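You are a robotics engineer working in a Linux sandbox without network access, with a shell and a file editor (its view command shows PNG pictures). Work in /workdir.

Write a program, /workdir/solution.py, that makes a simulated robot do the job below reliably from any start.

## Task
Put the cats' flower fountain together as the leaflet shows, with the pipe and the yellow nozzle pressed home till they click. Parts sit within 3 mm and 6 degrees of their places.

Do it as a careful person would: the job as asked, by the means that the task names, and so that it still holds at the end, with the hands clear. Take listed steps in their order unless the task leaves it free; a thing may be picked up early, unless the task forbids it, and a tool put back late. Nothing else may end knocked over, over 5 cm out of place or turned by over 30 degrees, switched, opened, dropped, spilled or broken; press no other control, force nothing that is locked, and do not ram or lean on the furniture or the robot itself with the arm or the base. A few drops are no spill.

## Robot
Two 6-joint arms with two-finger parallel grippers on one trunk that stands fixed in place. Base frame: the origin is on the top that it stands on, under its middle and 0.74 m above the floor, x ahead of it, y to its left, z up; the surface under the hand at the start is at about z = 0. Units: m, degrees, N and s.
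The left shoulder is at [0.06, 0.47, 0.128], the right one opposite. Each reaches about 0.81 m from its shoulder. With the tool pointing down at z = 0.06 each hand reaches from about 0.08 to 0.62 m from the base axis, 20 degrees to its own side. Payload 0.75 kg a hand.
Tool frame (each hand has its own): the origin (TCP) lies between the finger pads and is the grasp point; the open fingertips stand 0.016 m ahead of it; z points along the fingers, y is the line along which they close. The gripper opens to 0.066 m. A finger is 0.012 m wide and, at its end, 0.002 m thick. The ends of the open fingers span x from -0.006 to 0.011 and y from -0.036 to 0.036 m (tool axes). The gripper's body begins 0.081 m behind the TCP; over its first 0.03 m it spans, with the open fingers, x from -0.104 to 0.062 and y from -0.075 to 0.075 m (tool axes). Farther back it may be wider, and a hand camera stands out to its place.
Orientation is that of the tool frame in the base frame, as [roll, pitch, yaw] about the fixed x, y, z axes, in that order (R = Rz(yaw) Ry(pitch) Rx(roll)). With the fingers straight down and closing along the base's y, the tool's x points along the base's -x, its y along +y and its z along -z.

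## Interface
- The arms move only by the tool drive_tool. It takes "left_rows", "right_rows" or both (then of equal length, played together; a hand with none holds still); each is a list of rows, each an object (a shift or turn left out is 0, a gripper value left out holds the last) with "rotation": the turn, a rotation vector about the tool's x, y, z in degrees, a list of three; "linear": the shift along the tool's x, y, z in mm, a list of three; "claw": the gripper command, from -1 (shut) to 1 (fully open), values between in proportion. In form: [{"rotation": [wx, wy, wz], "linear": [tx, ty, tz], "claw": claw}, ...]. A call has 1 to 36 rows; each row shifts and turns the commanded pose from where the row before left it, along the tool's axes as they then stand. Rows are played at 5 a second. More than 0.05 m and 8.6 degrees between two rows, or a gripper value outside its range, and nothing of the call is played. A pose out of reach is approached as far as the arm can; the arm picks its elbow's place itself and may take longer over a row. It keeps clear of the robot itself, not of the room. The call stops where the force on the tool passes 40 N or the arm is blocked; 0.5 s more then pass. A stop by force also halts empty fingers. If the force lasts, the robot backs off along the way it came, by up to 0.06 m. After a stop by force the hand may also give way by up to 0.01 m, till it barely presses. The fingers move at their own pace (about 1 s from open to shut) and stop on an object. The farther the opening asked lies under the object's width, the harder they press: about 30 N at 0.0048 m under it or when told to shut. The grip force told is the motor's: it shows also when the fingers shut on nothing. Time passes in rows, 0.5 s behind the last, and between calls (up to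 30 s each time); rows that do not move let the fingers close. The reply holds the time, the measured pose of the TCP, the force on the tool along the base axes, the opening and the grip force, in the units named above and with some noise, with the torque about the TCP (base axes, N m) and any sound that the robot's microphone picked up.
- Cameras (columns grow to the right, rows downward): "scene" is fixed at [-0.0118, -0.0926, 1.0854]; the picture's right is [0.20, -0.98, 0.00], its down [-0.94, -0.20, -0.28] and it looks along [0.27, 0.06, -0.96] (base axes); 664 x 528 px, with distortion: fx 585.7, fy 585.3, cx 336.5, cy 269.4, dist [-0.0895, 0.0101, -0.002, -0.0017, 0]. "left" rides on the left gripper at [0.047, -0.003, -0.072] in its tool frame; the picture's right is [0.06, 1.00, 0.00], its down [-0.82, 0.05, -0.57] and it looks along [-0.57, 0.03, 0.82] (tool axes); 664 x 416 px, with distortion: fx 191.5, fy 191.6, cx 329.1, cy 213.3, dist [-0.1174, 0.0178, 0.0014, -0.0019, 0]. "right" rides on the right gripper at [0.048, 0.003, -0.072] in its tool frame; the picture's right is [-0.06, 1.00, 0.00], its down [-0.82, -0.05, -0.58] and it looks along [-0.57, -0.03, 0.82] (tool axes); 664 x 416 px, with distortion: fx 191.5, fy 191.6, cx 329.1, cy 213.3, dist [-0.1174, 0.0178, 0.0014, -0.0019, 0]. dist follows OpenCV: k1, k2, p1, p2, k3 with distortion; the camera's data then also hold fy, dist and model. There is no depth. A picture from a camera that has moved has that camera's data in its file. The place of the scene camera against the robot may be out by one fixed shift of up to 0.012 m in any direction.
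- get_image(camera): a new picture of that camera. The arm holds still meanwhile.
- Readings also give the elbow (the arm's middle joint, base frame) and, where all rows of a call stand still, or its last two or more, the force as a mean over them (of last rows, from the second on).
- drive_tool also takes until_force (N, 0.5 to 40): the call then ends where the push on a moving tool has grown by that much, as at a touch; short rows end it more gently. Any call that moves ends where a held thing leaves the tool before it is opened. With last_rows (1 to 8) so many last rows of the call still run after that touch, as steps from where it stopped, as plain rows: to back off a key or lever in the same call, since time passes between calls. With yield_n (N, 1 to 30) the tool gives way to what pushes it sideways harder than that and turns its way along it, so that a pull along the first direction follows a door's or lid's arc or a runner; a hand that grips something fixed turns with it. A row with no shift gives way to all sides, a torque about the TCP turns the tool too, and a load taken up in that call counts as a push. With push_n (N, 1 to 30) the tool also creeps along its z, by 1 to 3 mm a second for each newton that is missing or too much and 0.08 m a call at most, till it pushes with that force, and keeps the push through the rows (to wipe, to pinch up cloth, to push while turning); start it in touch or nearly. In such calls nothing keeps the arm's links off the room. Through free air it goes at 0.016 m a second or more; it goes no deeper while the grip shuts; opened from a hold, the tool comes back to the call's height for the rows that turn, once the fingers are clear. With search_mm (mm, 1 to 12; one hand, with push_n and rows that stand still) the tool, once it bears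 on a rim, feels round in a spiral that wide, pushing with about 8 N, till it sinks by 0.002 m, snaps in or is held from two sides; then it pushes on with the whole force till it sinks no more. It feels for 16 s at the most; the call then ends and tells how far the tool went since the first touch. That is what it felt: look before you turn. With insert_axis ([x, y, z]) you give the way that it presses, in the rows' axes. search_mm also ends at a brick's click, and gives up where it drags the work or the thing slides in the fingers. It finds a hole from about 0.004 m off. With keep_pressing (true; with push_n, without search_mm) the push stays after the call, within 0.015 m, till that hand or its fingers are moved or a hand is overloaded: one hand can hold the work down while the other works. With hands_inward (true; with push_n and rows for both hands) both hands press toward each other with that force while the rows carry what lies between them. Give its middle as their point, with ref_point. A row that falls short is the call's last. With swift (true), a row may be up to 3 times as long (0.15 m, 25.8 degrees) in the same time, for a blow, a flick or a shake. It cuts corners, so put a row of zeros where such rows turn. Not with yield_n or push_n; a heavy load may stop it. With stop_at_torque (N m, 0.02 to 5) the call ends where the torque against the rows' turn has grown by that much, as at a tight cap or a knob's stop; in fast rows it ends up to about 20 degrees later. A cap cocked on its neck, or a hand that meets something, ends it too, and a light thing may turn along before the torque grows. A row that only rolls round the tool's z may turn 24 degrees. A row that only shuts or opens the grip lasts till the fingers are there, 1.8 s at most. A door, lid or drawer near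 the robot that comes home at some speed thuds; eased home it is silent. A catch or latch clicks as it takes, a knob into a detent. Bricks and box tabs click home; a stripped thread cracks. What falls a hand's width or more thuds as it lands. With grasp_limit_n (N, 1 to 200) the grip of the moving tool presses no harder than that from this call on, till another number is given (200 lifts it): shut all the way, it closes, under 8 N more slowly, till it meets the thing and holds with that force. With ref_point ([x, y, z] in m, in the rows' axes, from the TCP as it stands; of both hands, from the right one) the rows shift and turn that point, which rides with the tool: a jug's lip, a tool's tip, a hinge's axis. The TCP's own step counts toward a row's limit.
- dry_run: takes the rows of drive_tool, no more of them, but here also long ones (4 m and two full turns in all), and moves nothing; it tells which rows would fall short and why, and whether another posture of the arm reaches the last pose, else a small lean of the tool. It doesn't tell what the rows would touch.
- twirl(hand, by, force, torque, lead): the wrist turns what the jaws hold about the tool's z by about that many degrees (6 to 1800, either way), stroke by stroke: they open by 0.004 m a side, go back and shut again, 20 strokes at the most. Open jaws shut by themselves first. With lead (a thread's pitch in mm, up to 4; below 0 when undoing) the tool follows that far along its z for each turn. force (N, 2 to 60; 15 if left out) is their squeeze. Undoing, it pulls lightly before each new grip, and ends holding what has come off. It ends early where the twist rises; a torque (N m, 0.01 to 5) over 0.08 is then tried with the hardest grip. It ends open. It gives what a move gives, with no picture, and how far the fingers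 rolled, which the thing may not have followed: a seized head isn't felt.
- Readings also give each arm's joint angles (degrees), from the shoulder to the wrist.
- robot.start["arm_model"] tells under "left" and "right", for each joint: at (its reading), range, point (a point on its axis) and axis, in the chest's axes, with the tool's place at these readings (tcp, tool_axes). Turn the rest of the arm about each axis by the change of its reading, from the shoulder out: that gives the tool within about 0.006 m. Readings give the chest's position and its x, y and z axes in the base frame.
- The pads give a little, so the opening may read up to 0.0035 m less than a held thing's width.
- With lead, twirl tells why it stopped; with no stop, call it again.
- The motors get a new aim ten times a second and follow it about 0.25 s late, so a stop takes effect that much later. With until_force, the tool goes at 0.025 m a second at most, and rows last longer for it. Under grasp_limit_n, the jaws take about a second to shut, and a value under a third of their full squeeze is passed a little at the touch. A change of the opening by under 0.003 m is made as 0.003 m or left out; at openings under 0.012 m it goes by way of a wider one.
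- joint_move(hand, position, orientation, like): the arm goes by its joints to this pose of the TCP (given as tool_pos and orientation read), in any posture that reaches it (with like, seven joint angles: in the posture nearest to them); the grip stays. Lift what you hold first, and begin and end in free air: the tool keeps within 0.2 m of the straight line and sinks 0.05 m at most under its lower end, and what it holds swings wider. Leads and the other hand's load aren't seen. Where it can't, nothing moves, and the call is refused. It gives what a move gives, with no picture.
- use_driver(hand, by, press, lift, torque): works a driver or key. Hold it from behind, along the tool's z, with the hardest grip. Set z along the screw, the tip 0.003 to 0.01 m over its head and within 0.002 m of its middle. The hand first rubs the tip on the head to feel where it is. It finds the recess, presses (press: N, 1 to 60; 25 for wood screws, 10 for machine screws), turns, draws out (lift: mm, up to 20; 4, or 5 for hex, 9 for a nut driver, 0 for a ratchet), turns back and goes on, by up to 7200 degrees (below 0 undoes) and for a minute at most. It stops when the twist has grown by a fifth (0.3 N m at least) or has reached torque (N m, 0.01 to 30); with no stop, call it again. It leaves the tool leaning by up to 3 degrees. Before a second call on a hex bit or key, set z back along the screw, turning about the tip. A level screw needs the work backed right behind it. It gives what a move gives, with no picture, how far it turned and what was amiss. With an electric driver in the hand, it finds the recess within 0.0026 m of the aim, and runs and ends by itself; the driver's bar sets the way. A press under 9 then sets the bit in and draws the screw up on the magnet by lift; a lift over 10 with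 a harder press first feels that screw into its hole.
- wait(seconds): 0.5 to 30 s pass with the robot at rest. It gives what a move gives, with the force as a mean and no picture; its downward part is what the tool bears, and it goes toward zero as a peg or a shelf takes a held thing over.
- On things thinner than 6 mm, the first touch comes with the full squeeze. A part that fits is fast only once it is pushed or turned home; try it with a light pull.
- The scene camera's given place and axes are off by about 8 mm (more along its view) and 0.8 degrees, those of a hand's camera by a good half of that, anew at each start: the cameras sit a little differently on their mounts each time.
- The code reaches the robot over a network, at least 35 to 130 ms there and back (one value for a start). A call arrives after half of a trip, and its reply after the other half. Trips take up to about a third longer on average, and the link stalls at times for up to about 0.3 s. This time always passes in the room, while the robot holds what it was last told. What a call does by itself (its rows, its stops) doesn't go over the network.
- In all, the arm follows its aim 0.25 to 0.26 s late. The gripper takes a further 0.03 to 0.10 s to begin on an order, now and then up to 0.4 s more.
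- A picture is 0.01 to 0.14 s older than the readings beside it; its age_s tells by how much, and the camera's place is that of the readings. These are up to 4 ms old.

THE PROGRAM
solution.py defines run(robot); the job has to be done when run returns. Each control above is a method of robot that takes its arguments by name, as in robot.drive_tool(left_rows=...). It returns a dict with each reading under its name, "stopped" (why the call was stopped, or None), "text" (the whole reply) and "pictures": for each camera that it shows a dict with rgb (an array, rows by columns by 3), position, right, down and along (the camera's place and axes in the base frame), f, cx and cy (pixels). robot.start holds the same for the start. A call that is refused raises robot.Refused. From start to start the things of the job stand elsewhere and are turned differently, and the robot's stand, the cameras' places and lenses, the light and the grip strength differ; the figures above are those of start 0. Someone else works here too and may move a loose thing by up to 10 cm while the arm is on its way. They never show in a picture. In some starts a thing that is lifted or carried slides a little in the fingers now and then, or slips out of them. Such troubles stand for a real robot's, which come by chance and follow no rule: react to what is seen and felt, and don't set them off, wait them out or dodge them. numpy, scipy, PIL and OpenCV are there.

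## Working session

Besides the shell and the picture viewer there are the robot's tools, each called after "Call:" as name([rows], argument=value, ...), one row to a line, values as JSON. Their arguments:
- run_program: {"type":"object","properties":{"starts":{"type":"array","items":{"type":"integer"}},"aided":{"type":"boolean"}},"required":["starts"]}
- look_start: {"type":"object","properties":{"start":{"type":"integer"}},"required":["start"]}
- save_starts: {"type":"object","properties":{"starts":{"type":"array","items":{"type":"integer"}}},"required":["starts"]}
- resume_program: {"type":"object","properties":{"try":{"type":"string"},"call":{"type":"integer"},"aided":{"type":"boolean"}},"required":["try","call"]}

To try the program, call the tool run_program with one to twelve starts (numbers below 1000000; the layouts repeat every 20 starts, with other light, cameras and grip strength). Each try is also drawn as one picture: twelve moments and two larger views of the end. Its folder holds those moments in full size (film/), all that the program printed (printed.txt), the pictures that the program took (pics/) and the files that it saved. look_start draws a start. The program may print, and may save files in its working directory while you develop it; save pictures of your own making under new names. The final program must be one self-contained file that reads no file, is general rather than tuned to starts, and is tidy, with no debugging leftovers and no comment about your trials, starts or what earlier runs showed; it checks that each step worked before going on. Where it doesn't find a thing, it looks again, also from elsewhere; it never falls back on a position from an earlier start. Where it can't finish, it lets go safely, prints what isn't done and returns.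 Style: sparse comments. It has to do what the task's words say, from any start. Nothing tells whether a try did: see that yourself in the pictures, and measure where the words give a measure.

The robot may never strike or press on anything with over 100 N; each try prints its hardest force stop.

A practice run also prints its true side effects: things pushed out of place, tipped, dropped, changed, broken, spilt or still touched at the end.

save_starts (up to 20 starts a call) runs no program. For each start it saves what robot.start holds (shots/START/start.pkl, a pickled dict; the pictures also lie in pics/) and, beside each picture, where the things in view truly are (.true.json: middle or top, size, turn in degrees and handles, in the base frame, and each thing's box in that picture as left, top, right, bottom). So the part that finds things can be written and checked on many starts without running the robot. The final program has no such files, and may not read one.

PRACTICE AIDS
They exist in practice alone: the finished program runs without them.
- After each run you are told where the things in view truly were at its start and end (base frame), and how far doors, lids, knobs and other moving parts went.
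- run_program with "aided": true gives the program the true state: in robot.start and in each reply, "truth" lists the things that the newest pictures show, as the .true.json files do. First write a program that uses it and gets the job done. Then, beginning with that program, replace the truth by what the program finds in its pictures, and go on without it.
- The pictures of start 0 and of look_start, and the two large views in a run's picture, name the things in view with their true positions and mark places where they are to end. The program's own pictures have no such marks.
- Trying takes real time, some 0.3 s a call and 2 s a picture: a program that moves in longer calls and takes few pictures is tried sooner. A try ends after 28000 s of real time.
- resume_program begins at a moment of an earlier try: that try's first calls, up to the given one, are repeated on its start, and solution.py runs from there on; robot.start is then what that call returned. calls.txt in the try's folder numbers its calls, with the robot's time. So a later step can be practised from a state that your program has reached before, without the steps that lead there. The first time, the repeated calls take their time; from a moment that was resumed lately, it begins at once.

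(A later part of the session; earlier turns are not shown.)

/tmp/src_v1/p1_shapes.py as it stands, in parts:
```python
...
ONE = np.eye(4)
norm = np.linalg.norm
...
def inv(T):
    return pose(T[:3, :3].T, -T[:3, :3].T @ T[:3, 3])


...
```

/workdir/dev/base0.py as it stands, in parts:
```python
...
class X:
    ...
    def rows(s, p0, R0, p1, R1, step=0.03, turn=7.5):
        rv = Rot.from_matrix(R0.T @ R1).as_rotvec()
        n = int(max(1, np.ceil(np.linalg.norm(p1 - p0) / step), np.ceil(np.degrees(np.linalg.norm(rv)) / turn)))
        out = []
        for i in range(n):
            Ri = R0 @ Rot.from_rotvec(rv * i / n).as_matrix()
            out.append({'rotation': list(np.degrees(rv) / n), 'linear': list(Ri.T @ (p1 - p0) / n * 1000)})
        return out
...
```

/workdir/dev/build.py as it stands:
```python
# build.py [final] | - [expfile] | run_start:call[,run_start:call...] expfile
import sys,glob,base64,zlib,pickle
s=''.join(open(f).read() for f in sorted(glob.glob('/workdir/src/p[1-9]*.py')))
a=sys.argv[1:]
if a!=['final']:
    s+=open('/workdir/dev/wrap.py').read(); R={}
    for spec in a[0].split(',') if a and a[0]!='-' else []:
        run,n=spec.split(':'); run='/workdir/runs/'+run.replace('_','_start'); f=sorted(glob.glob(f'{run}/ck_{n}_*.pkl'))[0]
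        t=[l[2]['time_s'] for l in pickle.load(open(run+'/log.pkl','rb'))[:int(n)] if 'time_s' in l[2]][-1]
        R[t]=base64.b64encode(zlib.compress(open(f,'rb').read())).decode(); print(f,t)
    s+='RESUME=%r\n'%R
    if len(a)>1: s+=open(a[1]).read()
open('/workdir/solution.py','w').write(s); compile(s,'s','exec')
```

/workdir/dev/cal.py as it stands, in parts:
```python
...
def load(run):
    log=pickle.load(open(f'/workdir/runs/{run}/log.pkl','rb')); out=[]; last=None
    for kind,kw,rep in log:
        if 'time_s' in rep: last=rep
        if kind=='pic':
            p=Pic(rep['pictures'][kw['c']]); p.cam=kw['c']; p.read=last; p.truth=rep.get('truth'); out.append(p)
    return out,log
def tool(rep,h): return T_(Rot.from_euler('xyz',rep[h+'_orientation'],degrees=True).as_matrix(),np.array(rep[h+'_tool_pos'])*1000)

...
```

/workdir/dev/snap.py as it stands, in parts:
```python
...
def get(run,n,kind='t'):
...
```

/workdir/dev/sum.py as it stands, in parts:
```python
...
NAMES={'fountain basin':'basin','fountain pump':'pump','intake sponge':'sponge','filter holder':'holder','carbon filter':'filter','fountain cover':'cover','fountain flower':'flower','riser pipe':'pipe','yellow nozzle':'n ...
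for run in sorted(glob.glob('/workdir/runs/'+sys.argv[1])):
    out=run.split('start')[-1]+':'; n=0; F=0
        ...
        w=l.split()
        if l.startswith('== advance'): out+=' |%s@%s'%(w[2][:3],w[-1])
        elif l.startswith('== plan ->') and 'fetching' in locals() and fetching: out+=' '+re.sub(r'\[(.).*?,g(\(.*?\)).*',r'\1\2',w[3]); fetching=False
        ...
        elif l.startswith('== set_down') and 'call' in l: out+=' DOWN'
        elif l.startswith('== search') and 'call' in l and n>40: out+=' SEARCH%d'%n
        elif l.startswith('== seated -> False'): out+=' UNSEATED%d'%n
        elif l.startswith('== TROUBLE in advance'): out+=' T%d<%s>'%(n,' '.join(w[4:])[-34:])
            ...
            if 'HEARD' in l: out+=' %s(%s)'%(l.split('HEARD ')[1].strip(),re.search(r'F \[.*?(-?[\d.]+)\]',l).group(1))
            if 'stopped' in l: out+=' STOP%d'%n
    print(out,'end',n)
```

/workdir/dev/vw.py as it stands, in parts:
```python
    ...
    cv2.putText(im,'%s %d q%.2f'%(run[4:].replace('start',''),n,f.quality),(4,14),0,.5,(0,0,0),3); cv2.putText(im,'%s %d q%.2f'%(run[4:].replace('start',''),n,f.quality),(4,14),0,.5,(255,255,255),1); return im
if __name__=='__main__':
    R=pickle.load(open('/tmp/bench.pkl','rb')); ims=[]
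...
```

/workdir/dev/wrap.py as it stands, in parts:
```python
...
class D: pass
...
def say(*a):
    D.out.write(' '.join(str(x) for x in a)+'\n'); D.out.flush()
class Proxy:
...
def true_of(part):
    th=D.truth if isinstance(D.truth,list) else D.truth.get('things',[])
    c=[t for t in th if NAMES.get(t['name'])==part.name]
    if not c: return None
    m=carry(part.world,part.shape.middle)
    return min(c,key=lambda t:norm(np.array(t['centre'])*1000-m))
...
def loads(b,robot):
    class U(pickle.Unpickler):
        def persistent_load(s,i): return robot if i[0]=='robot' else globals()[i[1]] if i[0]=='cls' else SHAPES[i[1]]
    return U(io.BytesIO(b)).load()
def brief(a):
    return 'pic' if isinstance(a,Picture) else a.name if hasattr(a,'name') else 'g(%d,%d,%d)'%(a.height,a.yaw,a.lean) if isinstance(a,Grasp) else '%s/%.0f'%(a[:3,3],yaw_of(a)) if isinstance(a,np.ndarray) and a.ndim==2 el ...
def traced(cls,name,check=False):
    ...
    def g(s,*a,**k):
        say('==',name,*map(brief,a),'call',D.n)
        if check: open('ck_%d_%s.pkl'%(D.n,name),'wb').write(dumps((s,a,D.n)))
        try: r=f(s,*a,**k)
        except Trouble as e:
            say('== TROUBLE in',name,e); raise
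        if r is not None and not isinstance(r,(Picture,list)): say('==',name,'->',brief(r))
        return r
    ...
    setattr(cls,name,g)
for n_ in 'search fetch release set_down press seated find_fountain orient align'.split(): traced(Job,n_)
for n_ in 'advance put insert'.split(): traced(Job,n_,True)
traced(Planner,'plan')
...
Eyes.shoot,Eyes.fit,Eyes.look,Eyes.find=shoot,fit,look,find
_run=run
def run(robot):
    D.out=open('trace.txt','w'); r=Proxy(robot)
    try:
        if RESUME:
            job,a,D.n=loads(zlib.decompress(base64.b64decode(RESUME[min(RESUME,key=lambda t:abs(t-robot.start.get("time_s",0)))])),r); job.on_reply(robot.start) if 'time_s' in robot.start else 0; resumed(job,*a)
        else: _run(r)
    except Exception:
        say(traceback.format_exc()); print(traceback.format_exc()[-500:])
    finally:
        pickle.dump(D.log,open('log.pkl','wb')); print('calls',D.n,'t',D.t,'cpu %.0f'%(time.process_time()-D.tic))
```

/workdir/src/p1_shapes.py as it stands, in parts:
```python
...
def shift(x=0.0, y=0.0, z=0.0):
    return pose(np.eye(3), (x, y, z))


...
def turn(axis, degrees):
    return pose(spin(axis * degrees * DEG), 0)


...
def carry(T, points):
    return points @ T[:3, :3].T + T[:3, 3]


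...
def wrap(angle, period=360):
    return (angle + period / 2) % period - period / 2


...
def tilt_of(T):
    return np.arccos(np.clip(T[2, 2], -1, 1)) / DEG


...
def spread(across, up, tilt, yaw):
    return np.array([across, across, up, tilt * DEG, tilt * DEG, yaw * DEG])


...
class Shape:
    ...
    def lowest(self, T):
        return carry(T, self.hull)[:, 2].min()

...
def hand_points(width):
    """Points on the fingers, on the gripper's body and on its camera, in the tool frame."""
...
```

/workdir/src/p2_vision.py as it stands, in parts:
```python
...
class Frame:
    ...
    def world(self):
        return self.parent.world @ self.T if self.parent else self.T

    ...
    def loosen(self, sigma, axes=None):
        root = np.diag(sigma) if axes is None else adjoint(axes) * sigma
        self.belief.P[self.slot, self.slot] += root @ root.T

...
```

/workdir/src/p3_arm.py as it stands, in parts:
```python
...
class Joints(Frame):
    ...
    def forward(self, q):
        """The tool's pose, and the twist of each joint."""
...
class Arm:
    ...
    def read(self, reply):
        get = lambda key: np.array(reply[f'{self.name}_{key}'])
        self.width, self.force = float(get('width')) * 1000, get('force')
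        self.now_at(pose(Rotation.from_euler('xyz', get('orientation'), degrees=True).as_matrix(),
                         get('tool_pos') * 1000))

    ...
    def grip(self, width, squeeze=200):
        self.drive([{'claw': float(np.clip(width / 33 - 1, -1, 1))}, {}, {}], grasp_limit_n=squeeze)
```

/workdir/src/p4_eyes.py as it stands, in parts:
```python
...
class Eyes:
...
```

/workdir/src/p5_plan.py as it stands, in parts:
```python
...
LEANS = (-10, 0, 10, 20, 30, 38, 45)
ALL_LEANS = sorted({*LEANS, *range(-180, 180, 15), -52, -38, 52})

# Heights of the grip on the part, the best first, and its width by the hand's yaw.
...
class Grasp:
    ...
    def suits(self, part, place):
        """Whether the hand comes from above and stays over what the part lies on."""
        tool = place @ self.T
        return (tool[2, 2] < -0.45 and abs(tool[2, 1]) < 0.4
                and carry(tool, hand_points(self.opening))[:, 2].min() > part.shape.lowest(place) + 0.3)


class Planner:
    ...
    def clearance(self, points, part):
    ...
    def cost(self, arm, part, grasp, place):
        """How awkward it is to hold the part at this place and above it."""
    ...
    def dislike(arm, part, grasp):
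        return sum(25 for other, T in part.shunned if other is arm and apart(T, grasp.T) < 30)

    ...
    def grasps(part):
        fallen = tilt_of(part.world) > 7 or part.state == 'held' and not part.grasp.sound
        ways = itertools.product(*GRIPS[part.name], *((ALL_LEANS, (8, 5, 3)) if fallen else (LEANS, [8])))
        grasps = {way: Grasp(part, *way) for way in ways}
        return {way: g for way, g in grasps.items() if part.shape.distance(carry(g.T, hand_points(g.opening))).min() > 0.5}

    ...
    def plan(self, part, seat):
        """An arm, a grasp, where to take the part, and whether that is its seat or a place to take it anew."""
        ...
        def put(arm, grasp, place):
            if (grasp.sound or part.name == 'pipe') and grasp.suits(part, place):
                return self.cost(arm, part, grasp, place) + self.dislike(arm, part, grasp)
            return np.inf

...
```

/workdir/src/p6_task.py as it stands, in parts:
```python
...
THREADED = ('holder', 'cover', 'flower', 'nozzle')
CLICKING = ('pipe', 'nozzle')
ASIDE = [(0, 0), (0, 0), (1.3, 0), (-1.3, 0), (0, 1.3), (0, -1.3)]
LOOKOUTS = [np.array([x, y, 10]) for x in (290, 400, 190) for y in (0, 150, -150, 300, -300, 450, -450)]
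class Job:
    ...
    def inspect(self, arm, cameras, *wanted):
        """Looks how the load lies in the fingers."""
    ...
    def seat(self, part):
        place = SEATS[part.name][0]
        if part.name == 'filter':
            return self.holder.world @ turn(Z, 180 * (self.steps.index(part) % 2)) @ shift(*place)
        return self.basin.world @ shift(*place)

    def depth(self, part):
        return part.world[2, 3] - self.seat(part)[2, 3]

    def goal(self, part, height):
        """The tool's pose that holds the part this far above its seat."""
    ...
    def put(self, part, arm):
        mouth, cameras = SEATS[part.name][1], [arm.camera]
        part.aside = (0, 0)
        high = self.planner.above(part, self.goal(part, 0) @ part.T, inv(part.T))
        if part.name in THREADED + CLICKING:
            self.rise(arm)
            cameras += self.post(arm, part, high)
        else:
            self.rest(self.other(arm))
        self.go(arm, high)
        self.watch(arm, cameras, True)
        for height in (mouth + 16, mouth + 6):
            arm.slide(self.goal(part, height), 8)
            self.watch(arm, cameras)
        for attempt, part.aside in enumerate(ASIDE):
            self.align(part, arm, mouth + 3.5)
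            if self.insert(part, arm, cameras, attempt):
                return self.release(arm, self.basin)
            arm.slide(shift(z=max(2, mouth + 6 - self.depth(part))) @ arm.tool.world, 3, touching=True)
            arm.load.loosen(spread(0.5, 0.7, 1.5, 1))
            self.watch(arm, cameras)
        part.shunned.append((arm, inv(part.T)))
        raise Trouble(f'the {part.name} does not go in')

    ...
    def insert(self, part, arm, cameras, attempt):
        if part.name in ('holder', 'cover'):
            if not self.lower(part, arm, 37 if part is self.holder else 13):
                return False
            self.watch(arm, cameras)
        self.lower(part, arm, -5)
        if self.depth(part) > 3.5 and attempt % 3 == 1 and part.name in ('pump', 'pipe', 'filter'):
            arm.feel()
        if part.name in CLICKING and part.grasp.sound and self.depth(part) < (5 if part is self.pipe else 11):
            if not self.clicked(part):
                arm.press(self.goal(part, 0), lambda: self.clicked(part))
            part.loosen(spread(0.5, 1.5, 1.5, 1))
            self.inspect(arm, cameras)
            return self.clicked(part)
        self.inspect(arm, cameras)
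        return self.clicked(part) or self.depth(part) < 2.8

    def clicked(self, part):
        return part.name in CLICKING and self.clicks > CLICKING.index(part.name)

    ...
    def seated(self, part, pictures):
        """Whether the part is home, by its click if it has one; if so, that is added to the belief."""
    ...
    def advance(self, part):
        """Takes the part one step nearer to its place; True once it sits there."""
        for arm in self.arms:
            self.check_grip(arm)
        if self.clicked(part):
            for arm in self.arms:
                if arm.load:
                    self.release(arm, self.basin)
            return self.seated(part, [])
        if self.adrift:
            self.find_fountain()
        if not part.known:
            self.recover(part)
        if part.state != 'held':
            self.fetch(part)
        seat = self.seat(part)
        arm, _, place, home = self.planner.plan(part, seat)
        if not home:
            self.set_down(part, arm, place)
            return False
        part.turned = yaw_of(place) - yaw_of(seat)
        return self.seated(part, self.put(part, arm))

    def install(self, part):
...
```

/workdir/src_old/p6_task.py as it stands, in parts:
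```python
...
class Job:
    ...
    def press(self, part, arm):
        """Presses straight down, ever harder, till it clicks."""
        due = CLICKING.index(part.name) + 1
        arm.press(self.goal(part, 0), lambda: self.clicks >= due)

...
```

```bash
cd /workdir; python3 - <<'E'
def sub(p,a,b):
    p='/workdir/'+p; s=open(p).read(); assert s.count(a)==1,(p,a,s.count(a)); open(p,'w').write(s.replace(a,b))
f='src/p6_task.py'
sub(f,'''        if part.name in CLICKING and part.grasp.sound and self.depth(part) < (5 if part is self.pipe else 11):
            if not self.clicked(part):
                arm.press(self.goal(part, 0), lambda: self.clicked(part))
            part.loosen(spread(0.5, 1.5, 1.5, 1))
            self.inspect(arm, cameras)
            return self.clicked(part)
        self.inspect(arm, cameras)
        return self.clicked(part) or self.depth(part) < 2.8
''','''        firm = part.name in CLICKING and part.grasp.sound
        if firm and not self.clicked(part) and self.depth(part) < (5 if part is self.pipe else 11):
            arm.press(self.goal(part, 0), lambda: self.clicked(part))
            part.loosen(spread(0.5, 1.5, 1.5, 1))
        self.inspect(arm, cameras)
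        if firm and not (part is self.pipe and attempt):
            return self.clicked(part)
        return self.clicked(part) or self.depth(part) < 2.8
''')
sub(f,'''        return self.seated(part, self.put(part, arm))
''','''        if self.seated(part, self.put(part, arm)):
            return True
        part.shunned.append((arm, part.grasp.T))
        return False
''')
f='dev/wrap.py'
sub(f,"'search fetch release set_down press seated find_fountain orient align'","'search fetch release set_down seated find_fountain orient align confirm'")
sub(f,"'advance put insert'","'advance put insert recover'")
sub(f,"'g(%d,%d,%d)'%(a.height,a.yaw,a.lean)","'g(%d,%d,%d%s)'%(a.height,a.yaw,a.lean,'' if a.depth==8 else ',d%d'%a.depth)")
sub(f,"        say('==',name,*map(brief,a),'call',D.n)","        say('==',name,*map(brief,a[:1] if name=='confirm' else a),'call',D.n)")
sub(f,"_run=run\n",'''_guess,_judge=Eyes.guess,Eyes.judge
def what(part,T): return '%s u%s'%(carry(T,part.shape.middle).round().astype(int),T[2,:3])
def guess(s,p,part,lost):
    g=_guess(s,p,part,lost); t=true_of(part)
    say('   guess',p.camera.name,*['%.2f%s'%(m,what(part,T)) for m,T in g[:3]],'TRUE',t and (t['centre'],t['tilt'])); return g
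def judge(s,part,views,T):
    m,U=_judge(s,part,views,T); say('   judge %.2f'%m,what(part,U)); return m,U
Eyes.guess,Eyes.judge=guess,judge
DROPS={}; FORCE=[]
_follow,_hold=Arm.follow,Job.hold
def hold(s,arm,part,grasp):
    _hold(s,arm,part,grasp); D.fall=None
    if D.rng.random()<DROPS.get(part.name,0) and not part.dropped: D.fall=D.rng.uniform(0.1,1)**0.7*(norm((part.world-s.seat(part))[:2,3])+130)
def follow(s,path,**k):
    if s.load and getattr(D,'fall',None):
        pts=np.array([s.joints.forward(q)[0][:3,3] for q in [s.joints.q]+list(path)]); L=np.cumsum(norm(np.diff(pts,axis=0),axis=1))
        if L[-1]>D.fall:
            i=int(np.searchsorted(L,D.fall)); D.fall=None; D.openat=(max(0,min(i,len(path)-1)-1),(s.width+8)/33-1); say('== INJECT DROP',s.load.name)
            r=_follow(s,path[:i+2],**k); s.grip(0); return dict(r,stopped='stopped: the held thing left the tool')
        D.fall-=L[-1]
    return _follow(s,path,**k)
_drive=Arm.drive
def drive(s,rows,**k):
    if getattr(D,'openat',None):
        i,c=D.openat; D.openat=None; rows=list(rows); i=min(i,len(rows)-1); rows[i]=dict(rows[i],claw=min(1,c))
    return _drive(s,rows,**k)
Arm.follow,Job.hold,Arm.drive=follow,hold,drive
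_run=run
''')
sub(f,"D.out=open('trace.txt','w'); r=Proxy(robot)","D.out=open('trace.txt','w'); r=Proxy(robot); D.rng=np.random.default_rng(int(abs(robot.start['left_force'][0]*1000+robot.start['right_tool_pos'][0]*1e6+robot.start['left_tool_pos'][1]*1e7)))")
f='dev/sum.py'
sub(f,"        elif l.startswith('== search') and 'call' in l and n>40: out+=' SEARCH%d'%n\n","        elif l.startswith('== recover') and 'call' in l: out+=' RECOVER%d'%n\n        elif l.startswith('== INJECT'): out+=' DROP'\n        elif l.startswith('== confirm ->'): out+=' c'+w[-1][0]\n        elif l.startswith('== find_fountain') and 'call' in l: out+=' ADRIFT%d'%n\n")
sub(f,"if l.startswith('== advance'): out+=' |%s@%s'%(w[2][:3],w[-1])","if l.startswith('== advance ->'): pass\n        elif l.startswith('== advance'): out+=' |%s@%s'%(w[2][:3],w[-1])")
sub(f,"if 'stopped' in l: out","if 'stopped' in l and ' feel ' not in l: out")
E
cat > dev/t10.py <<'E'
# offline planner test from checkpoints: normal plans and fallen parts
from snap import *
import sys
class P: pass
def patch(job):
    for p in job.parts: p.__dict__.setdefault('shunned',[]); p.__dict__.setdefault('dropped',False); p.__dict__.setdefault('origin',None); p.__dict__.setdefault('grasp',None)
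def show(r): return '%s g(%d,%d,%d,%d) %s u%s %s'%(r[0].name,r[1].height,r[1].yaw,r[1].lean,r[1].depth,r[2][:3,3].round(),r[2][2,:3].round(1),r[3])
if __name__=='__main__':
  for run in sys.argv[1:]:
    for f in sorted(glob.glob(f'/workdir/runs/{run}/ck_*_advance.pkl'),key=lambda f:int(f.split('_')[-2])):
        job,(part,),n=loads(f); patch(job); t=time.time()
        try: r=show(job.planner.plan(part,job.seat(part)))
        except Trouble as e: r=e
        print(run[-3:],n,part.name,r,'%.1fs'%(time.time()-t))
E
cd dev; export OMP_NUM_THREADS=1; python3 t10.py 013_start102 013_start108
```

```text
102 28 pump left g(24,0,0,8) [ 210.00    0.00    0.00] u[ 0.00  0.00  1.00] False 2.1s
102 51 pump right g(24,0,0,8) [363.00 -50.00   6.00] u[ 0.00 -0.00  1.00] True 0.3s
102 95 sponge left g(26,0,0,8) [ 180.00   40.00    0.00] u[ 0.00  0.00  1.00] False 2.2s
102 119 sponge right g(26,0,10,8) [403.00 -54.00   6.00] u[ 0.00 -0.00  1.00] True 0.3s
102 162 pipe left g(38,105,20,8) [355.00 -51.00  36.00] u[-0.00 -0.00  1.00] True 5.7s
102 213 holder right g(21,105,0,8) [353.00 -50.00  54.00] u[-0.00 -0.00  1.00] True 1.6s
102 267 filter right g(19,0,0,8) [298.00 -44.00  58.00] u[ 0.00  0.00  1.00] True 0.3s
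102 301 filter right g(19,90,-10,8) [411.00 -53.00  57.00] u[-0.00 -0.00  1.00] True 0.2s
102 337 cover left g(22,135,30,8) [354.00 -50.00  79.00] u[-0.00 -0.00  1.00] True 1.3s
102 389 flower left g(15,0,20,8) [354.00 -50.00 107.00] u[-0.00 -0.00  1.00] True 0.4s
102 435 nozzle left g(12,30,20,8) [354.00 -50.00 126.00] u[-0.00 -0.00  1.00] True 1.4s
108 27 pump left g(24,90,0,8) [ 180.00   40.00    0.00] u[ 0.00  0.00  1.00] False 2.5s
108 77 sponge left g(26,0,0,8) [ 210.00   80.00    0.00] u[ 0.00  0.00  1.00] False 2.5s
108 100 sponge right g(26,0,20,8) [417.00 -39.00   6.00] u[ 0.00  0.00  1.00] True 0.3s
108 147 sponge right g(26,0,20,8) [414.00 -47.00   6.00] u[-0.00 -0.00  1.00] True 1.0s
108 187 pipe left g(38,75,20,8) [368.00 -42.00  36.00] u[-0.00 -0.00  1.00] True 5.3s
108 236 holder right g(21,90,10,8) [368.00 -42.00  54.00] u[-0.00 -0.00  1.00] True 1.5s
108 295 filter right g(19,90,20,8) [425.00 -42.00  58.00] u[-0.00 -0.00  1.00] True 0.2s
108 335 filter right g(19,180,0,8) [312.00 -39.00  58.00] u[-0.00  0.00  1.00] True 0.3s
108 367 cover left g(22,300,20,8) [368.00 -41.00  79.00] u[-0.00 -0.00  1.00] True 1.3s
108 419 flower left g(15,60,20,8) [368.00 -41.00 107.00] u[-0.00 -0.00  1.00] True 0.4s
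108 467 nozzle left g(12,90,20,8) [368.00 -41.00 126.00] u[-0.00 -0.00  1.00] True 1.3s
```

```bash
cd /workdir/dev; export OMP_NUM_THREADS=1; cat > t11.py <<'E'
from t10 import *
rng=np.random.default_rng(int(sys.argv[3]) if len(sys.argv)>3 else 0)
run=sys.argv[1]
for name in sys.argv[2].split(','):
    for f in sorted(glob.glob(f'/workdir/runs/{run}/ck_*_advance.pkl'),key=lambda f:int(f.split('_')[-2])):
        job,(part,),n=loads(f)
        if part.name==name: break
    patch(job); a,b=part.middle,job.basin.middle
    for k in range(5):
        while True:
            xy=a+(b-a)*rng.uniform(0,1)+rng.normal(0,25,3); rest=part.shape.rests[1+rng.integers(len(part.shape.rests)-1)]
            T=shift(xy[0],xy[1],0)@turn(Z,rng.uniform(0,360))@rest
            if any(abs(carry(inv(t.world),T[:3,3])[:2]).max()<145 for t in job.trays): T=shift(z=5)@T
            if abs(carry(inv(job.basin.world),T[:3,3])[:2]/(100,80)).max()<1: T=shift(z=6 if name!='nozzle' and name!='flower' else 89.5)@T
            if job.planner.clearance(carry(T,part.shape.hull)+3*Z,part)>0.5: break
        part.T=T; out='%s %s u%s:'%(name,T[:3,3].round(),T[2,:3].round(1)); t=time.time()
        for i in range(4):
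            try: r=job.planner.plan(part,job.seat(part))
            except Trouble as e: out+=' NONE'; break
            out+=' | '+show(r).replace('.00','').replace('0 ',' ') if 0 else ' | %s(%d,%d,%d,%d)>%s'%(r[0].name[0],r[1].height,r[1].yaw,r[1].lean,r[1].depth,'SEAT' if r[3] else '%.0f,%.0f t%.0f'%(*r[2][:2,3],tilt_of(r[2])))
            if r[3]: break
            part.T=r[2]
        print(out.replace('.00',''),'%.0fs'%(time.time()-t),flush=True)
E
(python3 t11.py 013_start102 pump,sponge,flower > /tmp/a.txt 2>&1 &  python3 t11.py 013_start105 pipe,nozzle > /tmp/b.txt 2>&1; wait); cat /tmp/a.txt /tmp/b.txt
```

```text
pump [ 327   83   41] u[ 0  0 -1]: NONE 1s
pump [ 320  166   25] u[ 1  0  0]: NONE 0s
pump [ 316   47   17] u[ 0 -1  0]: | l(24,90,60,3)>150,-200 t0 | r(24,0,0,8)>SEAT 2s
pump [ 278  201   25] u[ 1  0  0]: NONE 0s
pump [ 260  190   22] u[ 0 -1  0]: | l(24,90,60,8)>150,-200 t0 | r(24,0,0,8)>SEAT 2s
sponge [ 281  179   16] u[ 1  0  0]: NONE 0s
sponge [ 308   48   17] u[ 0  1  0]: NONE 0s
sponge [ 280  208   22] u[ 0  1  0]: | l(26,270,60,3)>210,-120 t0 | r(26,0,10,8)>SEAT 2s
sponge [ 328    3   23] u[ 0  1  0]: | r(26,90,-90,8)>225,-40 t90 | l(26,90,-45,8)>210,-120 t0 | r(26,0,10,8)>SEAT 5s
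sponge [ 320   51   17] u[ 0  1  0]: NONE 0s
flower [ 360    7   95] u[ 0  0.60  0.80]: | r(15,120,-30,3)>210,-120 t0 | r(15,0,0,8)>SEAT 4s
flower [314  -1  95] u[ 0  0.60  0.80]: | l(15,240,38,3)>150,-120 t0 | r(15,0,0,8)>SEAT 3s
flower [390 -10  95] u[ 0  0.60  0.80]: | l(15,300,38,3)>180,40 t0 | r(15,0,10,8)>SEAT 3s
flower [ 256   64    6] u[ 0  0.60  0.80]: | l(15,300,45,3)>210,-120 t0 | r(15,0,0,8)>SEAT 3s
flower [323  -1  95] u[ 0  0.60  0.80]: | r(15,120,-38,3)>150,-200 t0 | r(15,60,0,8)>SEAT 3s
pipe [ 349   66    6] u[ 0  1  0]: NONE 2s
pipe [366 -75  12] u[ 0  1  0]: | r(82,90,-90,3)>288,-80 t90 | r(52,270,52,3)>SEAT 8s
pipe [ 249   89   11] u[ 0  1  0]: | l(82,90,-60,3)>SEAT 3s
pipe [ 344  121   11] u[ 0  1  0]: | l(66,90,-90,5)>204,242 t90 | l(38,270,52,3)>SEAT 8s
pipe [ 279  209   11] u[ 0  1  0]: | l(38,270,90,5)>174,242 t90 | l(38,270,52,3)>SEAT 8s
nozzle [ 340    5  100] u[ 0  1  0]: | r(12,270,52,8)>180,0 t0 | r(12,0,0,8)>SEAT 6s
nozzle [373 -40 100] u[ 0  1  0]: | r(12,90,-90,5)>189,-40 t90 | r(12,90,-38,8)>150,-200 t0 | r(12,15,0,8)>SEAT 9s
nozzle [333 -30 100] u[ 0  1  0]: | l(12,270,52,5)>150,-120 t0 | r(12,15,0,8)>SEAT 6s
nozzle [ 381   92   23] u[ 0  0 -1]: NONE 1s
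nozzle [ 323   25  100] u[ 0  1  0]: | l(12,270,90,5)>188,164 t90 | l(12,270,52,8)>180,0 t0 | r(12,0,0,8)>SEAT 9s
```

```bash
cd /workdir; python3 - <<'E'
def sub(p,a,b):
    p='/workdir/'+p; s=open(p).read(); assert s.count(a)==1,(p,a,s.count(a)); open(p,'w').write(s.replace(a,b))
f='src/p5_plan.py'
sub(f,'''        tool = place @ self.T
        return (tool[2, 2] < -0.45 and abs(tool[2, 1]) < 0.4
                and carry(tool, hand_points(self.opening))[:, 2].min() > part.shape.lowest(place) + 0.3)
''','''        tool, hand = place @ self.T, hand_points(self.opening)
        return (tool[2, 2] < -0.45 and abs(tool[2, 1]) < 0.4
                and (carry(tool, hand)[:, 2] + 0.09 * (hand[:, 2] - 20)).min() > part.shape.lowest(place))
''')
sub(f,"if (grasp.sound or part.name == 'pipe') and grasp.suits(part, place):","if grasp.sound or part.name in CLICKING and abs(grasp.lean) <= 60:")
sub(f,"                return self.cost(arm, part, grasp, place) + self.dislike(arm, part, grasp)","                return self.cost(arm, part, grasp, place) + self.dislike(arm, part, grasp) + 10 * (not grasp.sound)")
sub(f,"ALL_LEANS = sorted({*LEANS, *range(-180, 180, 15), -52, -38, 52})\n","ALL_LEANS = sorted({*LEANS, *range(-180, 180, 15), -52, -38, 52, 142})\nCLICKING = ('pipe', 'nozzle')\n")
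sub('src/p6_task.py',"CLICKING = ('pipe', 'nozzle')\n","")
E
grep -A14 '== insert nozzle' runs/013_start10[245]/trace.txt | cut -c1-120 | head -48
cd dev; export OMP_NUM_THREADS=1; cat > t12.py <<'E'
from t10 import *
job,(part,),n=loads(glob.glob('/workdir/runs/013_start102/ck_28_advance.pkl')[0]); patch(job)
for p in job.parts: print(p.name,p.world[:3,3].round())
part.T=shift(220,-20,0)@turn(Z,30)@part.shape.rests[1]
G=job.planner.grasps(part); print(len(G),[w for w,g in G.items() if g.suits(part,part.world) and w[3]==8])
print(show(job.planner.plan(part,job.seat(part))))
E
python3 t12.py
```

```text
runs/013_start102/trace.txt:== insert nozzle left [left,right] 0 call 463
runs/013_start102/trace.txt-#464 t815.4 l 5  [355.4 -45.8 157.0] F [  8.9 -14.0   3.9] w20.6  
runs/013_start102/trace.txt-#465 t817.0 l 5  [355.4 -45.6 156.5] F [  8.5 -15.0   5.1] w20.6  
runs/013_start102/trace.txt-#466 t819.2 l 7  [355.5 -46.9 155.6] F [ 2.0 -4.0  7.5] w20.6  
runs/013_start102/trace.txt-== press nozzle left call 466
runs/013_start102/trace.txt-#467 t820.8 l 5  [355.0 -45.5 154.9] F [ 1.3 -2.1  9.5] w20.6  
runs/013_start102/trace.txt-#468 t822.3 l 5  [354.4 -44.0 153.9] F [-4.8  6.9  8.5] w20.6  
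runs/013_start102/trace.txt-#469 t823.9 l 5  [354.0 -43.1 149.8] F [-1.4  1.3 11.9] w20.6  HEARD snap
runs/013_start102/trace.txt-#470 t825.5 l 5  [353.8 -42.6 150.4] F [-7.2 12.8 -4.4] w20.6  
runs/013_start102/trace.txt-#471 LEFT cov:0.97/137/0.3*0.97 flo:0.86/18/1.0 noz:0.92/23/0.3(-0.7 -0.6 1.4 y0.0 t2/3)
runs/013_start102/trace.txt-#472 RIGHT bas:0.61/46/1.4(0.0 0.1 -0.7 y-0.6 t0/0) cov:0.91/165/0.6 flo:0.74/22/1.0
runs/013_start102/trace.txt-== insert -> True
runs/013_start102/trace.txt-== release left basin call 472
runs/013_start102/trace.txt-#473 t828.1 l 3 grip [353.8 -43.8 149.1] F [ 4.1 -6.9  3.3] w35.7  
runs/013_start102/trace.txt-#474 t830.3 l 8  [353.4 -43.7 181.9] F [-8.3 13.3 -5.3] w35.7  
--
runs/013_start104/trace.txt:== insert nozzle left [left,right] 0 call 472
runs/013_start104/trace.txt-#473 t834.2 l 5  [ 323.3 -110.7  151.8] F [  4.9 -10.5   2.0] w21.0  
runs/013_start104/trace.txt-#474 t835.9 l 6  [ 323.2 -111.4  150.5] F [  6.2 -12.9   3.9] w21.0  
runs/013_start104/trace.txt-#475 t838.1 l 8  [ 322.7 -112.8  149.2] F [ 0.5  0.0  6.6] w21.0  
runs/013_start104/trace.txt-#476 t840.7 l 10  [ 323.0 -112.6  149.1] F [ 0.5 -0.3  5.6] w21.0  
runs/013_start104/trace.txt-== press nozzle left call 476
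runs/013_start104/trace.txt-#477 t842.2 l 5  [ 322.4 -110.9  148.3] F [-1.8  4.0  6.1] w21.0  
runs/013_start104/trace.txt-#478 t843.8 l 5  [ 322.0 -109.9  147.7] F [-0.4  1.1 11.8] w21.0  
runs/013_start104/trace.txt-#479 t845.4 l 5  [ 321.1 -108.6  143.8] F [-0.1  0.5 12.8] w21.0  HEARD snap
runs/013_start104/trace.txt-#480 t847.0 l 5  [ 321.3 -108.9  144.1] F [ 4.2 -8.3  2.4] w21.0  
runs/013_start104/trace.txt-#481 LEFT cov:0.92/98/3.2 noz:0.85/18/0.6(-1.9 2.8 1.4 y0.0 t1/3)
runs/013_start104/trace.txt-#482 RIGHT bas:0.84/19/0.4(-1.3 2.7 -0.3 y-0.1 t0/0) cov:0.85/147/2.6 flo!0.26/14/1.3
runs/013_start104/trace.txt-== insert -> True
runs/013_start104/trace.txt-== release left basin call 482
runs/013_start104/trace.txt-#483 t848.7 l 3 grip [ 320.9 -107.9  142.4] F [-1.9  4.5 -1.7] w36.0  
--
runs/013_start105/trace.txt:== insert nozzle left [left,right] 0 call 407
runs/013_start105/trace.txt-#408 t710.4 l 5  [317.2 -53.4 155.3] F [  6.4 -13.0   2.2] w20.7  
runs/013_start105/trace.txt-#409 t712.0 l 5  [317.8 -53.1 153.4] F [  4.7 -10.0   2.3] w20.7  
runs/013_start105/trace.txt-#410 t713.7 l 6  [317.2 -54.1 150.8] F [  7.4 -15.2   4.3] w20.7  
runs/013_start105/trace.txt-#411 t715.5 l 6  [318.2 -54.1 149.4] F [  6.6 -12.1   6.4] w20.7  
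runs/013_start105/trace.txt-#412 t717.7 l 8  [318.3 -55.0 149.0] F [ 3.7 -6.8 10.5] w20.7  
runs/013_start105/trace.txt-== press nozzle left call 412
runs/013_start105/trace.txt-#413 t719.3 l 5  [317.2 -52.7 148.2] F [-4.7  9.2  3.8] w20.7  
runs/013_start105/trace.txt-#414 t720.9 l 5  [316.9 -51.7 147.6] F [-0.9  2.8  9.6] w20.7  
runs/013_start105/trace.txt-#415 t722.4 l 5  [317.0 -51.1 146.9] F [-0.3  2.1 14.9] w20.7  
runs/013_start105/trace.txt-#416 t724.0 l 5  [316.5 -50.7 143.2] F [ 0.3 -2.4 16.5] w20.7  HEARD snap
runs/013_start105/trace.txt-#417 t725.6 l 5  [316.5 -51.9 143.4] F [ 1.9 -5.0  2.7] w20.7  
runs/013_start105/trace.txt-#418 LEFT cov:0.95/111/0.4*0.97 noz:0.91/22/0.3(6.8 -0.1 0.9 y0.0 t1/4)
runs/013_start105/trace.txt-#419 RIGHT bas:0.67/39/1.3(5.7 0.8 -0.4 y-1.3 t0/0) cov:0.95/153/0.3 flo:0.76/22/1.1
runs/013_start105/trace.txt-== insert -> True
basin [355.00 -49.00  -0.00]
pump [ 224.00  332.00    5.00]
sponge [ 238.00  266.00    5.00]
pipe [ 252.00  207.00    5.00]
holder [ 406.00 -384.00    5.00]
filter [ 274.00 -312.00    6.00]
filter [ 272.00 -450.00    3.00]
cover [ 368.00  297.00    5.00]
flower [ 270.00  143.00    5.00]
nozzle [ 370.00  154.00    5.00]
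tray [327.00 257.00  -0.00]
tray [ 358.00 -384.00   -0.00]
cup [ 252.00  207.00    5.00]
384 [(24, 0, -120, 8), (24, 0, -105, 8), (24, 0, -90, 8), (24, 0, -75, 8), (24, 0, -60, 8), (24, 0, -52, 8), (24, 0, -45, 8), (24, 0, -38, 8), (24, 180, 52, 8), (24, 180, 60, 8), (24, 180, 75, 8), (24, 180, 90, 8), (24, 180, 105, 8), (24, 180, 120, 8), (24, 180, 135, 8), (24, 180, 142, 8)]
right g(24,0,-45,8) [ 150.00 -200.00    0.00] u[ 0.00  0.00  1.00] False
```

```bash
cd /workdir; python3 - <<'E'
def sub(p,a,b):
    p='/workdir/'+p; s=open(p).read(); assert s.count(a)==1,(p,a,s.count(a)); open(p,'w').write(s.replace(a,b))
sub('src/p5_plan.py',"CLICKING = ('pipe', 'nozzle')\n","# The parts that click home, and how far above their places they may bear before that.\nCLICKING = {'pipe': 5, 'nozzle': 11}\n")
f='src/p6_task.py'
sub(f,"self.depth(part) < (5 if part is self.pipe else 11):","self.depth(part) < CLICKING[part.name]:")
sub(f,"return self.clicked(part) or self.depth(part) < 2.8","return self.clicked(part) or self.depth(part) < CLICKING.get(part.name, 2.8)")
sub(f,"self.clicks > CLICKING.index(part.name)","self.clicks > (part is not self.pipe)")
sub(f,"if part.name in THREADED + CLICKING:","if part.name in THREADED or part is self.pipe:")
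E
python3 dev/build.py - ; rm -rf runs/00[2-9]* runs/010*; df -h /workdir | tail -1
```

```text
/dev/vda        252G  3.5G   78G   5% /
```

Call:
run_program(starts=[118,119,120,121,133,134,137,143], aided=true)

```text
start 118: the program ran to its end; ended at 73 s after 41 calls; force stops 0; side effects: bloom pump is still touched; picture: runs/016_start118/film.png
truly, at the start (base frame, m): fountain basin middle [0.367, -0.108, 0.043], turned -20.0 degrees; fountain pump middle [0.272, 0.282, 0.026], turned -92.0 degrees; intake sponge middle [0.269, 0.215, 0.02], turned -92.0 degrees; filter holder middle [0.391, -0.432, 0.019], turned -82.0 degrees; carbon filter middle [0.249, -0.383, 0.017], turned 8.0 degrees; carbon filter middle [0.268, -0.517, 0.017], turned 8.0 degrees; fountain cover middle [0.402, 0.213, 0.019], turned -92.0 degrees; fountain flower middle [0.268, 0.088, 0.014], turned -92.0 degrees; riser pipe middle [0.266, 0.155, 0.054], turned -92.0 degrees; yellow nozzle middle [0.368, 0.074, 0.014], turned -92.0 degrees; flower fountain tray middle [0.353, 0.187, 0.013], turned -92.0 degrees; flower fountain leaflet middle [0.625, -0.09, 0.133], turned -90.0 degrees; flower fountain tray middle [0.346, -0.438, 0.008], turned -82.0 degrees; green shorts middle [0.365, 0.512, 0.036], its own corners (two of the hem, then the upper outer ends) [[0.404, 0.56, 0.005], [0.294, 0.54, 0.005], [0.277, 0.563, 0.03], [0.407, 0.603, 0.009]], the middle of its top edge [0.279, 0.52, 0.049], 19% lying open; clothes basket middle [0.355, 0.51, 0.043], turned -90.0 degrees
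truly, at the end (base frame, m): fountain basin middle [0.367, -0.108, 0.043], turned -20.0 degrees; fountain pump middle [0.271, 0.284, 0.144], turned -92.0 degrees; intake sponge middle [0.269, 0.215, 0.02], turned -92.0 degrees; filter holder middle [0.391, -0.432, 0.019], turned -82.0 degrees; carbon filter middle [0.249, -0.383, 0.017], turned 8.0 degrees; carbon filter middle [0.268, -0.517, 0.017], turned 8.0 degrees; fountain cover middle [0.402, 0.213, 0.019], turned -92.0 degrees; fountain flower middle [0.268, 0.088, 0.014], turned -92.0 degrees; riser pipe middle [0.266, 0.155, 0.054], turned -92.0 degrees; yellow nozzle middle [0.368, 0.074, 0.014], turned -92.0 degrees; flower fountain tray middle [0.353, 0.187, 0.013], turned -92.0 degrees; flower fountain tray middle [0.346, -0.438, 0.008], turned -82.0 degrees; clothes basket middle [0.355, 0.51, 0.043], turned -90.0 degrees; green shorts middle [0.365, 0.512, 0.036], its own corners (two of the hem, then the upper outer ends) [[0.404, 0.56, 0.005], [0.294, 0.54, 0.005], [0.277, 0.563, 0.03], [0.407, 0.603, 0.009]], the middle of its top edge [0.279, 0.52, 0.049], 19% lying open
(s,*a,**k)
           ~^^^^^^^^^^
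  File "solution.py", line 1245, in plan
    for place in self.depots(part, rest) if detour < best[0] else []:
                 ~~~~~~~~~~~^^^^^^^^^^^^
  File "solution.py", line 1203, in depots
    return free + [part.origin] * (part.state == 'held' and rest is ONE and tilt_of(part.origin) < 3)
                  ~~~~~~~~~~~~~~^~~~~~~~~~~~~~~~~~~~~~~~~~~~~~~~~~~~~~~~~~~~~~~~~~~~~~~~~~~~~~~~~~~~~
TypeError: can't multiply sequence by non-int of type 'numpy.bool'

calls 41 t 73.2 cpu 16

start 119: the simulator could not run this start; take another

start 120: the simulator could not run this start; take another

start 121: the simulator could not run this start; take another

start 133: the program ran to its end; ended at 71 s after 39 calls; force stops 0; side effects: bloom pump is still touched; picture: runs/016_start133/film.png
truly, at the start (base frame, m): fountain basin middle [0.346, -0.062, 0.043], turned 172.0 degrees; fountain pump middle [0.265, 0.303, 0.026], turned -92.0 degrees; intake sponge middle [0.263, 0.237, 0.02], turned -92.0 degrees; filter holder middle [0.395, -0.39, 0.019], turned -94.0 degrees; carbon filter middle [0.267, -0.313, 0.017], turned -4.0 degrees; carbon filter middle [0.258, -0.448, 0.017], turned -4.0 degrees; fountain cover middle [0.396, 0.234, 0.019], turned -92.0 degrees; fountain flower middle [0.262, 0.109, 0.014], turned -92.0 degrees; riser pipe middle [0.26, 0.177, 0.054], turned -92.0 degrees; yellow nozzle middle [0.362, 0.095, 0.014], turned -92.0 degrees; flower fountain tray middle [0.346, 0.208, 0.013], turned -92.0 degrees; flower fountain leaflet middle [0.628, -0.084, 0.133], turned -90.0 degrees; flower fountain tray middle [0.35, -0.387, 0.008], turned -94.0 degrees; green shorts middle [0.365, 0.512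, 0.036], its own corners (two of the hem, then the upper outer ends) [[0.404, 0.56, 0.005], [0.294, 0.54, 0.005], [0.277, 0.563, 0.03], [0.407, 0.603, 0.009]], the middle of its top edge [0.279, 0.52, 0.049], 19% lying open; clothes basket middle [0.355, 0.51, 0.043], turned -90.0 degrees
truly, at the end (base frame, m): fountain basin middle [0.346, -0.062, 0.043], turned 172.0 degrees; fountain pump middle [0.265, 0.303, 0.144], turned -93.0 degrees; intake sponge middle [0.263, 0.237, 0.02], turned -92.0 degrees; filter holder middle [0.395, -0.39, 0.019], turned -94.0 degrees; carbon filter middle [0.267, -0.313, 0.017], turned -4.0 degrees; carbon filter middle [0.258, -0.448, 0.017], turned -4.0 degrees; fountain cover middle [0.396, 0.234, 0.019], turned -92.0 degrees; fountain flower middle [0.262, 0.109, 0.014], turned -92.0 degrees; riser pipe middle [0.26, 0.177, 0.054], turned -92.0 degrees; yellow nozzle middle [0.362, 0.095, 0.014], turned -92.0 degrees; flower fountain tray middle [0.347, 0.208, 0.013], turned -92.0 degrees; flower fountain tray middle [0.35, -0.387, 0.008], turned -94.0 degrees; clothes basket middle [0.355, 0.51, 0.043], turned -90.0 degrees; green shorts middle [0.365, 0.512, 0.036], its own corners (two of the hem, then the upper outer ends) [[0.404, 0.56, 0.005], [0.294, 0.54, 0.005], [0.277, 0.563, 0.03], [0.407, 0.603, 0.009]], the middle of its top edge [0.279, 0.52, 0.049], 19% lying open
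(s,*a,**k)
           ~^^^^^^^^^^
  File "solution.py", line 1245, in plan
    for place in self.depots(part, rest) if detour < best[0] else []:
                 ~~~~~~~~~~~^^^^^^^^^^^^
  File "solution.py", line 1203, in depots
    return free + [part.origin] * (part.state == 'held' and rest is ONE and tilt_of(part.origin) < 3)
                  ~~~~~~~~~~~~~~^~~~~~~~~~~~~~~~~~~~~~~~~~~~~~~~~~~~~~~~~~~~~~~~~~~~~~~~~~~~~~~~~~~~~
TypeError: can't multiply sequence by non-int of type 'numpy.bool'

calls 39 t 71.3 cpu 19

start 134: the program ran to its end; ended at 73 s after 40 calls; force stops 0; side effects: bloom pump is still touched; picture: runs/016_start134/film.png
truly, at the start (base frame, m): fountain basin middle [0.4, -0.072, 0.043], turned -179.0 degrees; fountain pump middle [0.247, 0.338, 0.026], turned -87.0 degrees; intake sponge middle [0.251, 0.271, 0.02], turned -87.0 degrees; filter holder middle [0.396, -0.354, 0.019], turned -97.0 degrees; carbon filter middle [0.272, -0.27, 0.017], turned -7.0 degrees; carbon filter middle [0.255, -0.405, 0.017], turned -7.0 degrees; fountain cover middle [0.383, 0.281, 0.019], turned -87.0 degrees; fountain flower middle [0.262, 0.144, 0.014], turned -87.0 degrees; riser pipe middle [0.254, 0.211, 0.054], turned -87.0 degrees; yellow nozzle middle [0.363, 0.139, 0.014], turned -87.0 degrees; flower fountain tray middle [0.337, 0.25, 0.013], turned -87.0 degrees; flower fountain leaflet middle [0.625, -0.04, 0.133], turned -90.0 degrees; flower fountain tray middle [0.351, -0.348, 0.008], turned -97.0 degrees; green shorts middle [0.365, 0.562, 0.036], its own corners (two of the hem, then the upper outer ends) [[0.404, 0.61, 0.005], [0.294, 0.59, 0.005], [0.277, 0.613, 0.03], [0.407, 0.653, 0.009]],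 the middle of its top edge [0.279, 0.57, 0.049], 19% lying open
truly, at the end (base frame, m): fountain basin middle [0.4, -0.072, 0.043], turned -179.0 degrees; fountain pump middle [0.25, 0.337, 0.146], turned -86.0 degrees; intake sponge middle [0.251, 0.271, 0.02], turned -87.0 degrees; filter holder middle [0.396, -0.354, 0.019], turned -97.0 degrees; carbon filter middle [0.272, -0.27, 0.017], turned -7.0 degrees; carbon filter middle [0.255, -0.405, 0.017], turned -7.0 degrees; fountain cover middle [0.383, 0.281, 0.019], turned -87.0 degrees; fountain flower middle [0.262, 0.144, 0.014], turned -87.0 degrees; riser pipe middle [0.254, 0.211, 0.054], turned -87.0 degrees; yellow nozzle middle [0.363, 0.139, 0.014], turned -87.0 degrees; flower fountain tray middle [0.337, 0.25, 0.013], turned -87.0 degrees; flower fountain tray middle [0.351, -0.348, 0.008], turned -97.0 degrees; clothes basket middle [0.355, 0.56, 0.043], turned -90.0 degrees; green shorts middle [0.365, 0.562, 0.036], its own corners (two of the hem, then the upper outer ends) [[0.404, 0.61, 0.005], [0.294, 0.59, 0.005], [0.277, 0.613, 0.03], [0.407, 0.653, 0.009]], the middle of its top edge [0.279, 0.57, 0.049], 19% lying open
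(s,*a,**k)
           ~^^^^^^^^^^
  File "solution.py", line 1245, in plan
    for place in self.depots(part, rest) if detour < best[0] else []:
                 ~~~~~~~~~~~^^^^^^^^^^^^
  File "solution.py", line 1203, in depots
    return free + [part.origin] * (part.state == 'held' and rest is ONE and tilt_of(part.origin) < 3)
                  ~~~~~~~~~~~~~~^~~~~~~~~~~~~~~~~~~~~~~~~~~~~~~~~~~~~~~~~~~~~~~~~~~~~~~~~~~~~~~~~~~~~
TypeError: can't multiply sequence by non-int of type 'numpy.bool'

calls 40 t 73.2 cpu 19

start 137: the program ran to its end; ended at 78 s after 41 calls; force stops 0; side effects: bloom pump is still touched; picture: runs/016_start137/film.png
truly, at the start (base frame, m): fountain basin middle [0.403, -0.041, 0.043], turned 172.0 degrees; fountain pump middle [0.27, 0.307, 0.026], turned -90.0 degrees; intake sponge middle [0.27, 0.24, 0.02], turned -90.0 degrees; filter holder middle [0.392, -0.326, 0.019], turned -87.0 degrees; carbon filter middle [0.255, -0.266, 0.017], turned 3.0 degrees; carbon filter middle [0.263, -0.401, 0.017], turned 3.0 degrees; fountain cover middle [0.403, 0.243, 0.019], turned -90.0 degrees; fountain flower middle [0.275, 0.113, 0.014], turned -90.0 degrees; riser pipe middle [0.27, 0.18, 0.054], turned -90.0 degrees; yellow nozzle middle [0.375, 0.103, 0.014], turned -90.0 degrees; flower fountain tray middle [0.355, 0.215, 0.013], turned -90.0 degrees; flower fountain leaflet middle [0.625, -0.09, 0.133], turned -90.0 degrees; flower fountain tray middle [0.347, -0.328, 0.008], turned -87.0 degrees; green shorts middle [0.365, 0.512, 0.036], its own corners (two of the hem, then the upper outer ends) [[0.404, 0.56, 0.005], [0.294, 0.54, 0.005], [0.277, 0.563, 0.03], [0.407, 0.603, 0.009]], the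 middle of its top edge [0.279, 0.52, 0.049], 19% lying open; clothes basket middle [0.355, 0.51, 0.043], turned -90.0 degrees
truly, at the end (base frame, m): fountain basin middle [0.403, -0.041, 0.043], turned 172.0 degrees; fountain pump middle [0.269, 0.306, 0.145], turned -90.0 degrees; intake sponge middle [0.27, 0.24, 0.02], turned -90.0 degrees; filter holder middle [0.392, -0.326, 0.019], turned -87.0 degrees; carbon filter middle [0.255, -0.266, 0.017], turned 3.0 degrees; carbon filter middle [0.263, -0.401, 0.017], turned 3.0 degrees; fountain cover middle [0.403, 0.243, 0.019], turned -90.0 degrees; fountain flower middle [0.275, 0.113, 0.014], turned -90.0 degrees; riser pipe middle [0.27, 0.18, 0.054], turned -90.0 degrees; yellow nozzle middle [0.375, 0.103, 0.014], turned -90.0 degrees; flower fountain tray middle [0.355, 0.215, 0.013], turned -90.0 degrees; clothes basket middle [0.355, 0.51, 0.043], turned -90.0 degrees; green shorts middle [0.365, 0.512, 0.036], its own corners (two of the hem, then the upper outer ends) [[0.404, 0.56, 0.005], [0.294, 0.54, 0.005], [0.277, 0.563, 0.03], [0.407, 0.603, 0.009]], the middle of its top edge [0.279, 0.52, 0.049], 19% lying open; flower fountain tray middle [0.347, -0.328, 0.008], turned -87.0 degrees
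(s,*a,**k)
           ~^^^^^^^^^^
  File "solution.py", line 1245, in plan
    for place in self.depots(part, rest) if detour < best[0] else []:
                 ~~~~~~~~~~~^^^^^^^^^^^^
  File "solution.py", line 1203, in depots
    return free + [part.origin] * (part.state == 'held' and rest is ONE and tilt_of(part.origin) < 3)
                  ~~~~~~~~~~~~~~^~~~~~~~~~~~~~~~~~~~~~~~~~~~~~~~~~~~~~~~~~~~~~~~~~~~~~~~~~~~~~~~~~~~~
TypeError: can't multiply sequence by non-int of type 'numpy.bool'

calls 41 t 77.8 cpu 18

start 143: the simulator could not run this start; take another
```

```bash
cd /workdir; python3 - <<'E'
def sub(p,a,b):
    p='/workdir/'+p; s=open(p).read(); assert s.count(a)==1,(p,a,s.count(a)); open(p,'w').write(s.replace(a,b))
sub('src/p5_plan.py',"""        return free + [part.origin] * (part.state == 'held' and rest is ONE and tilt_of(part.origin) < 3)
""","""        if part.state == 'held' and rest is ONE and tilt_of(part.origin) < 3:
            free.append(part.origin)
        return free
""")
E
python3 dev/build.py - ; ls runs | tail; rm -rf runs/016*
```

```text
014_start117
015_start113
016_start118
016_start119
016_start120
016_start121
016_start133
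016_start134
016_start137
016_start143
```

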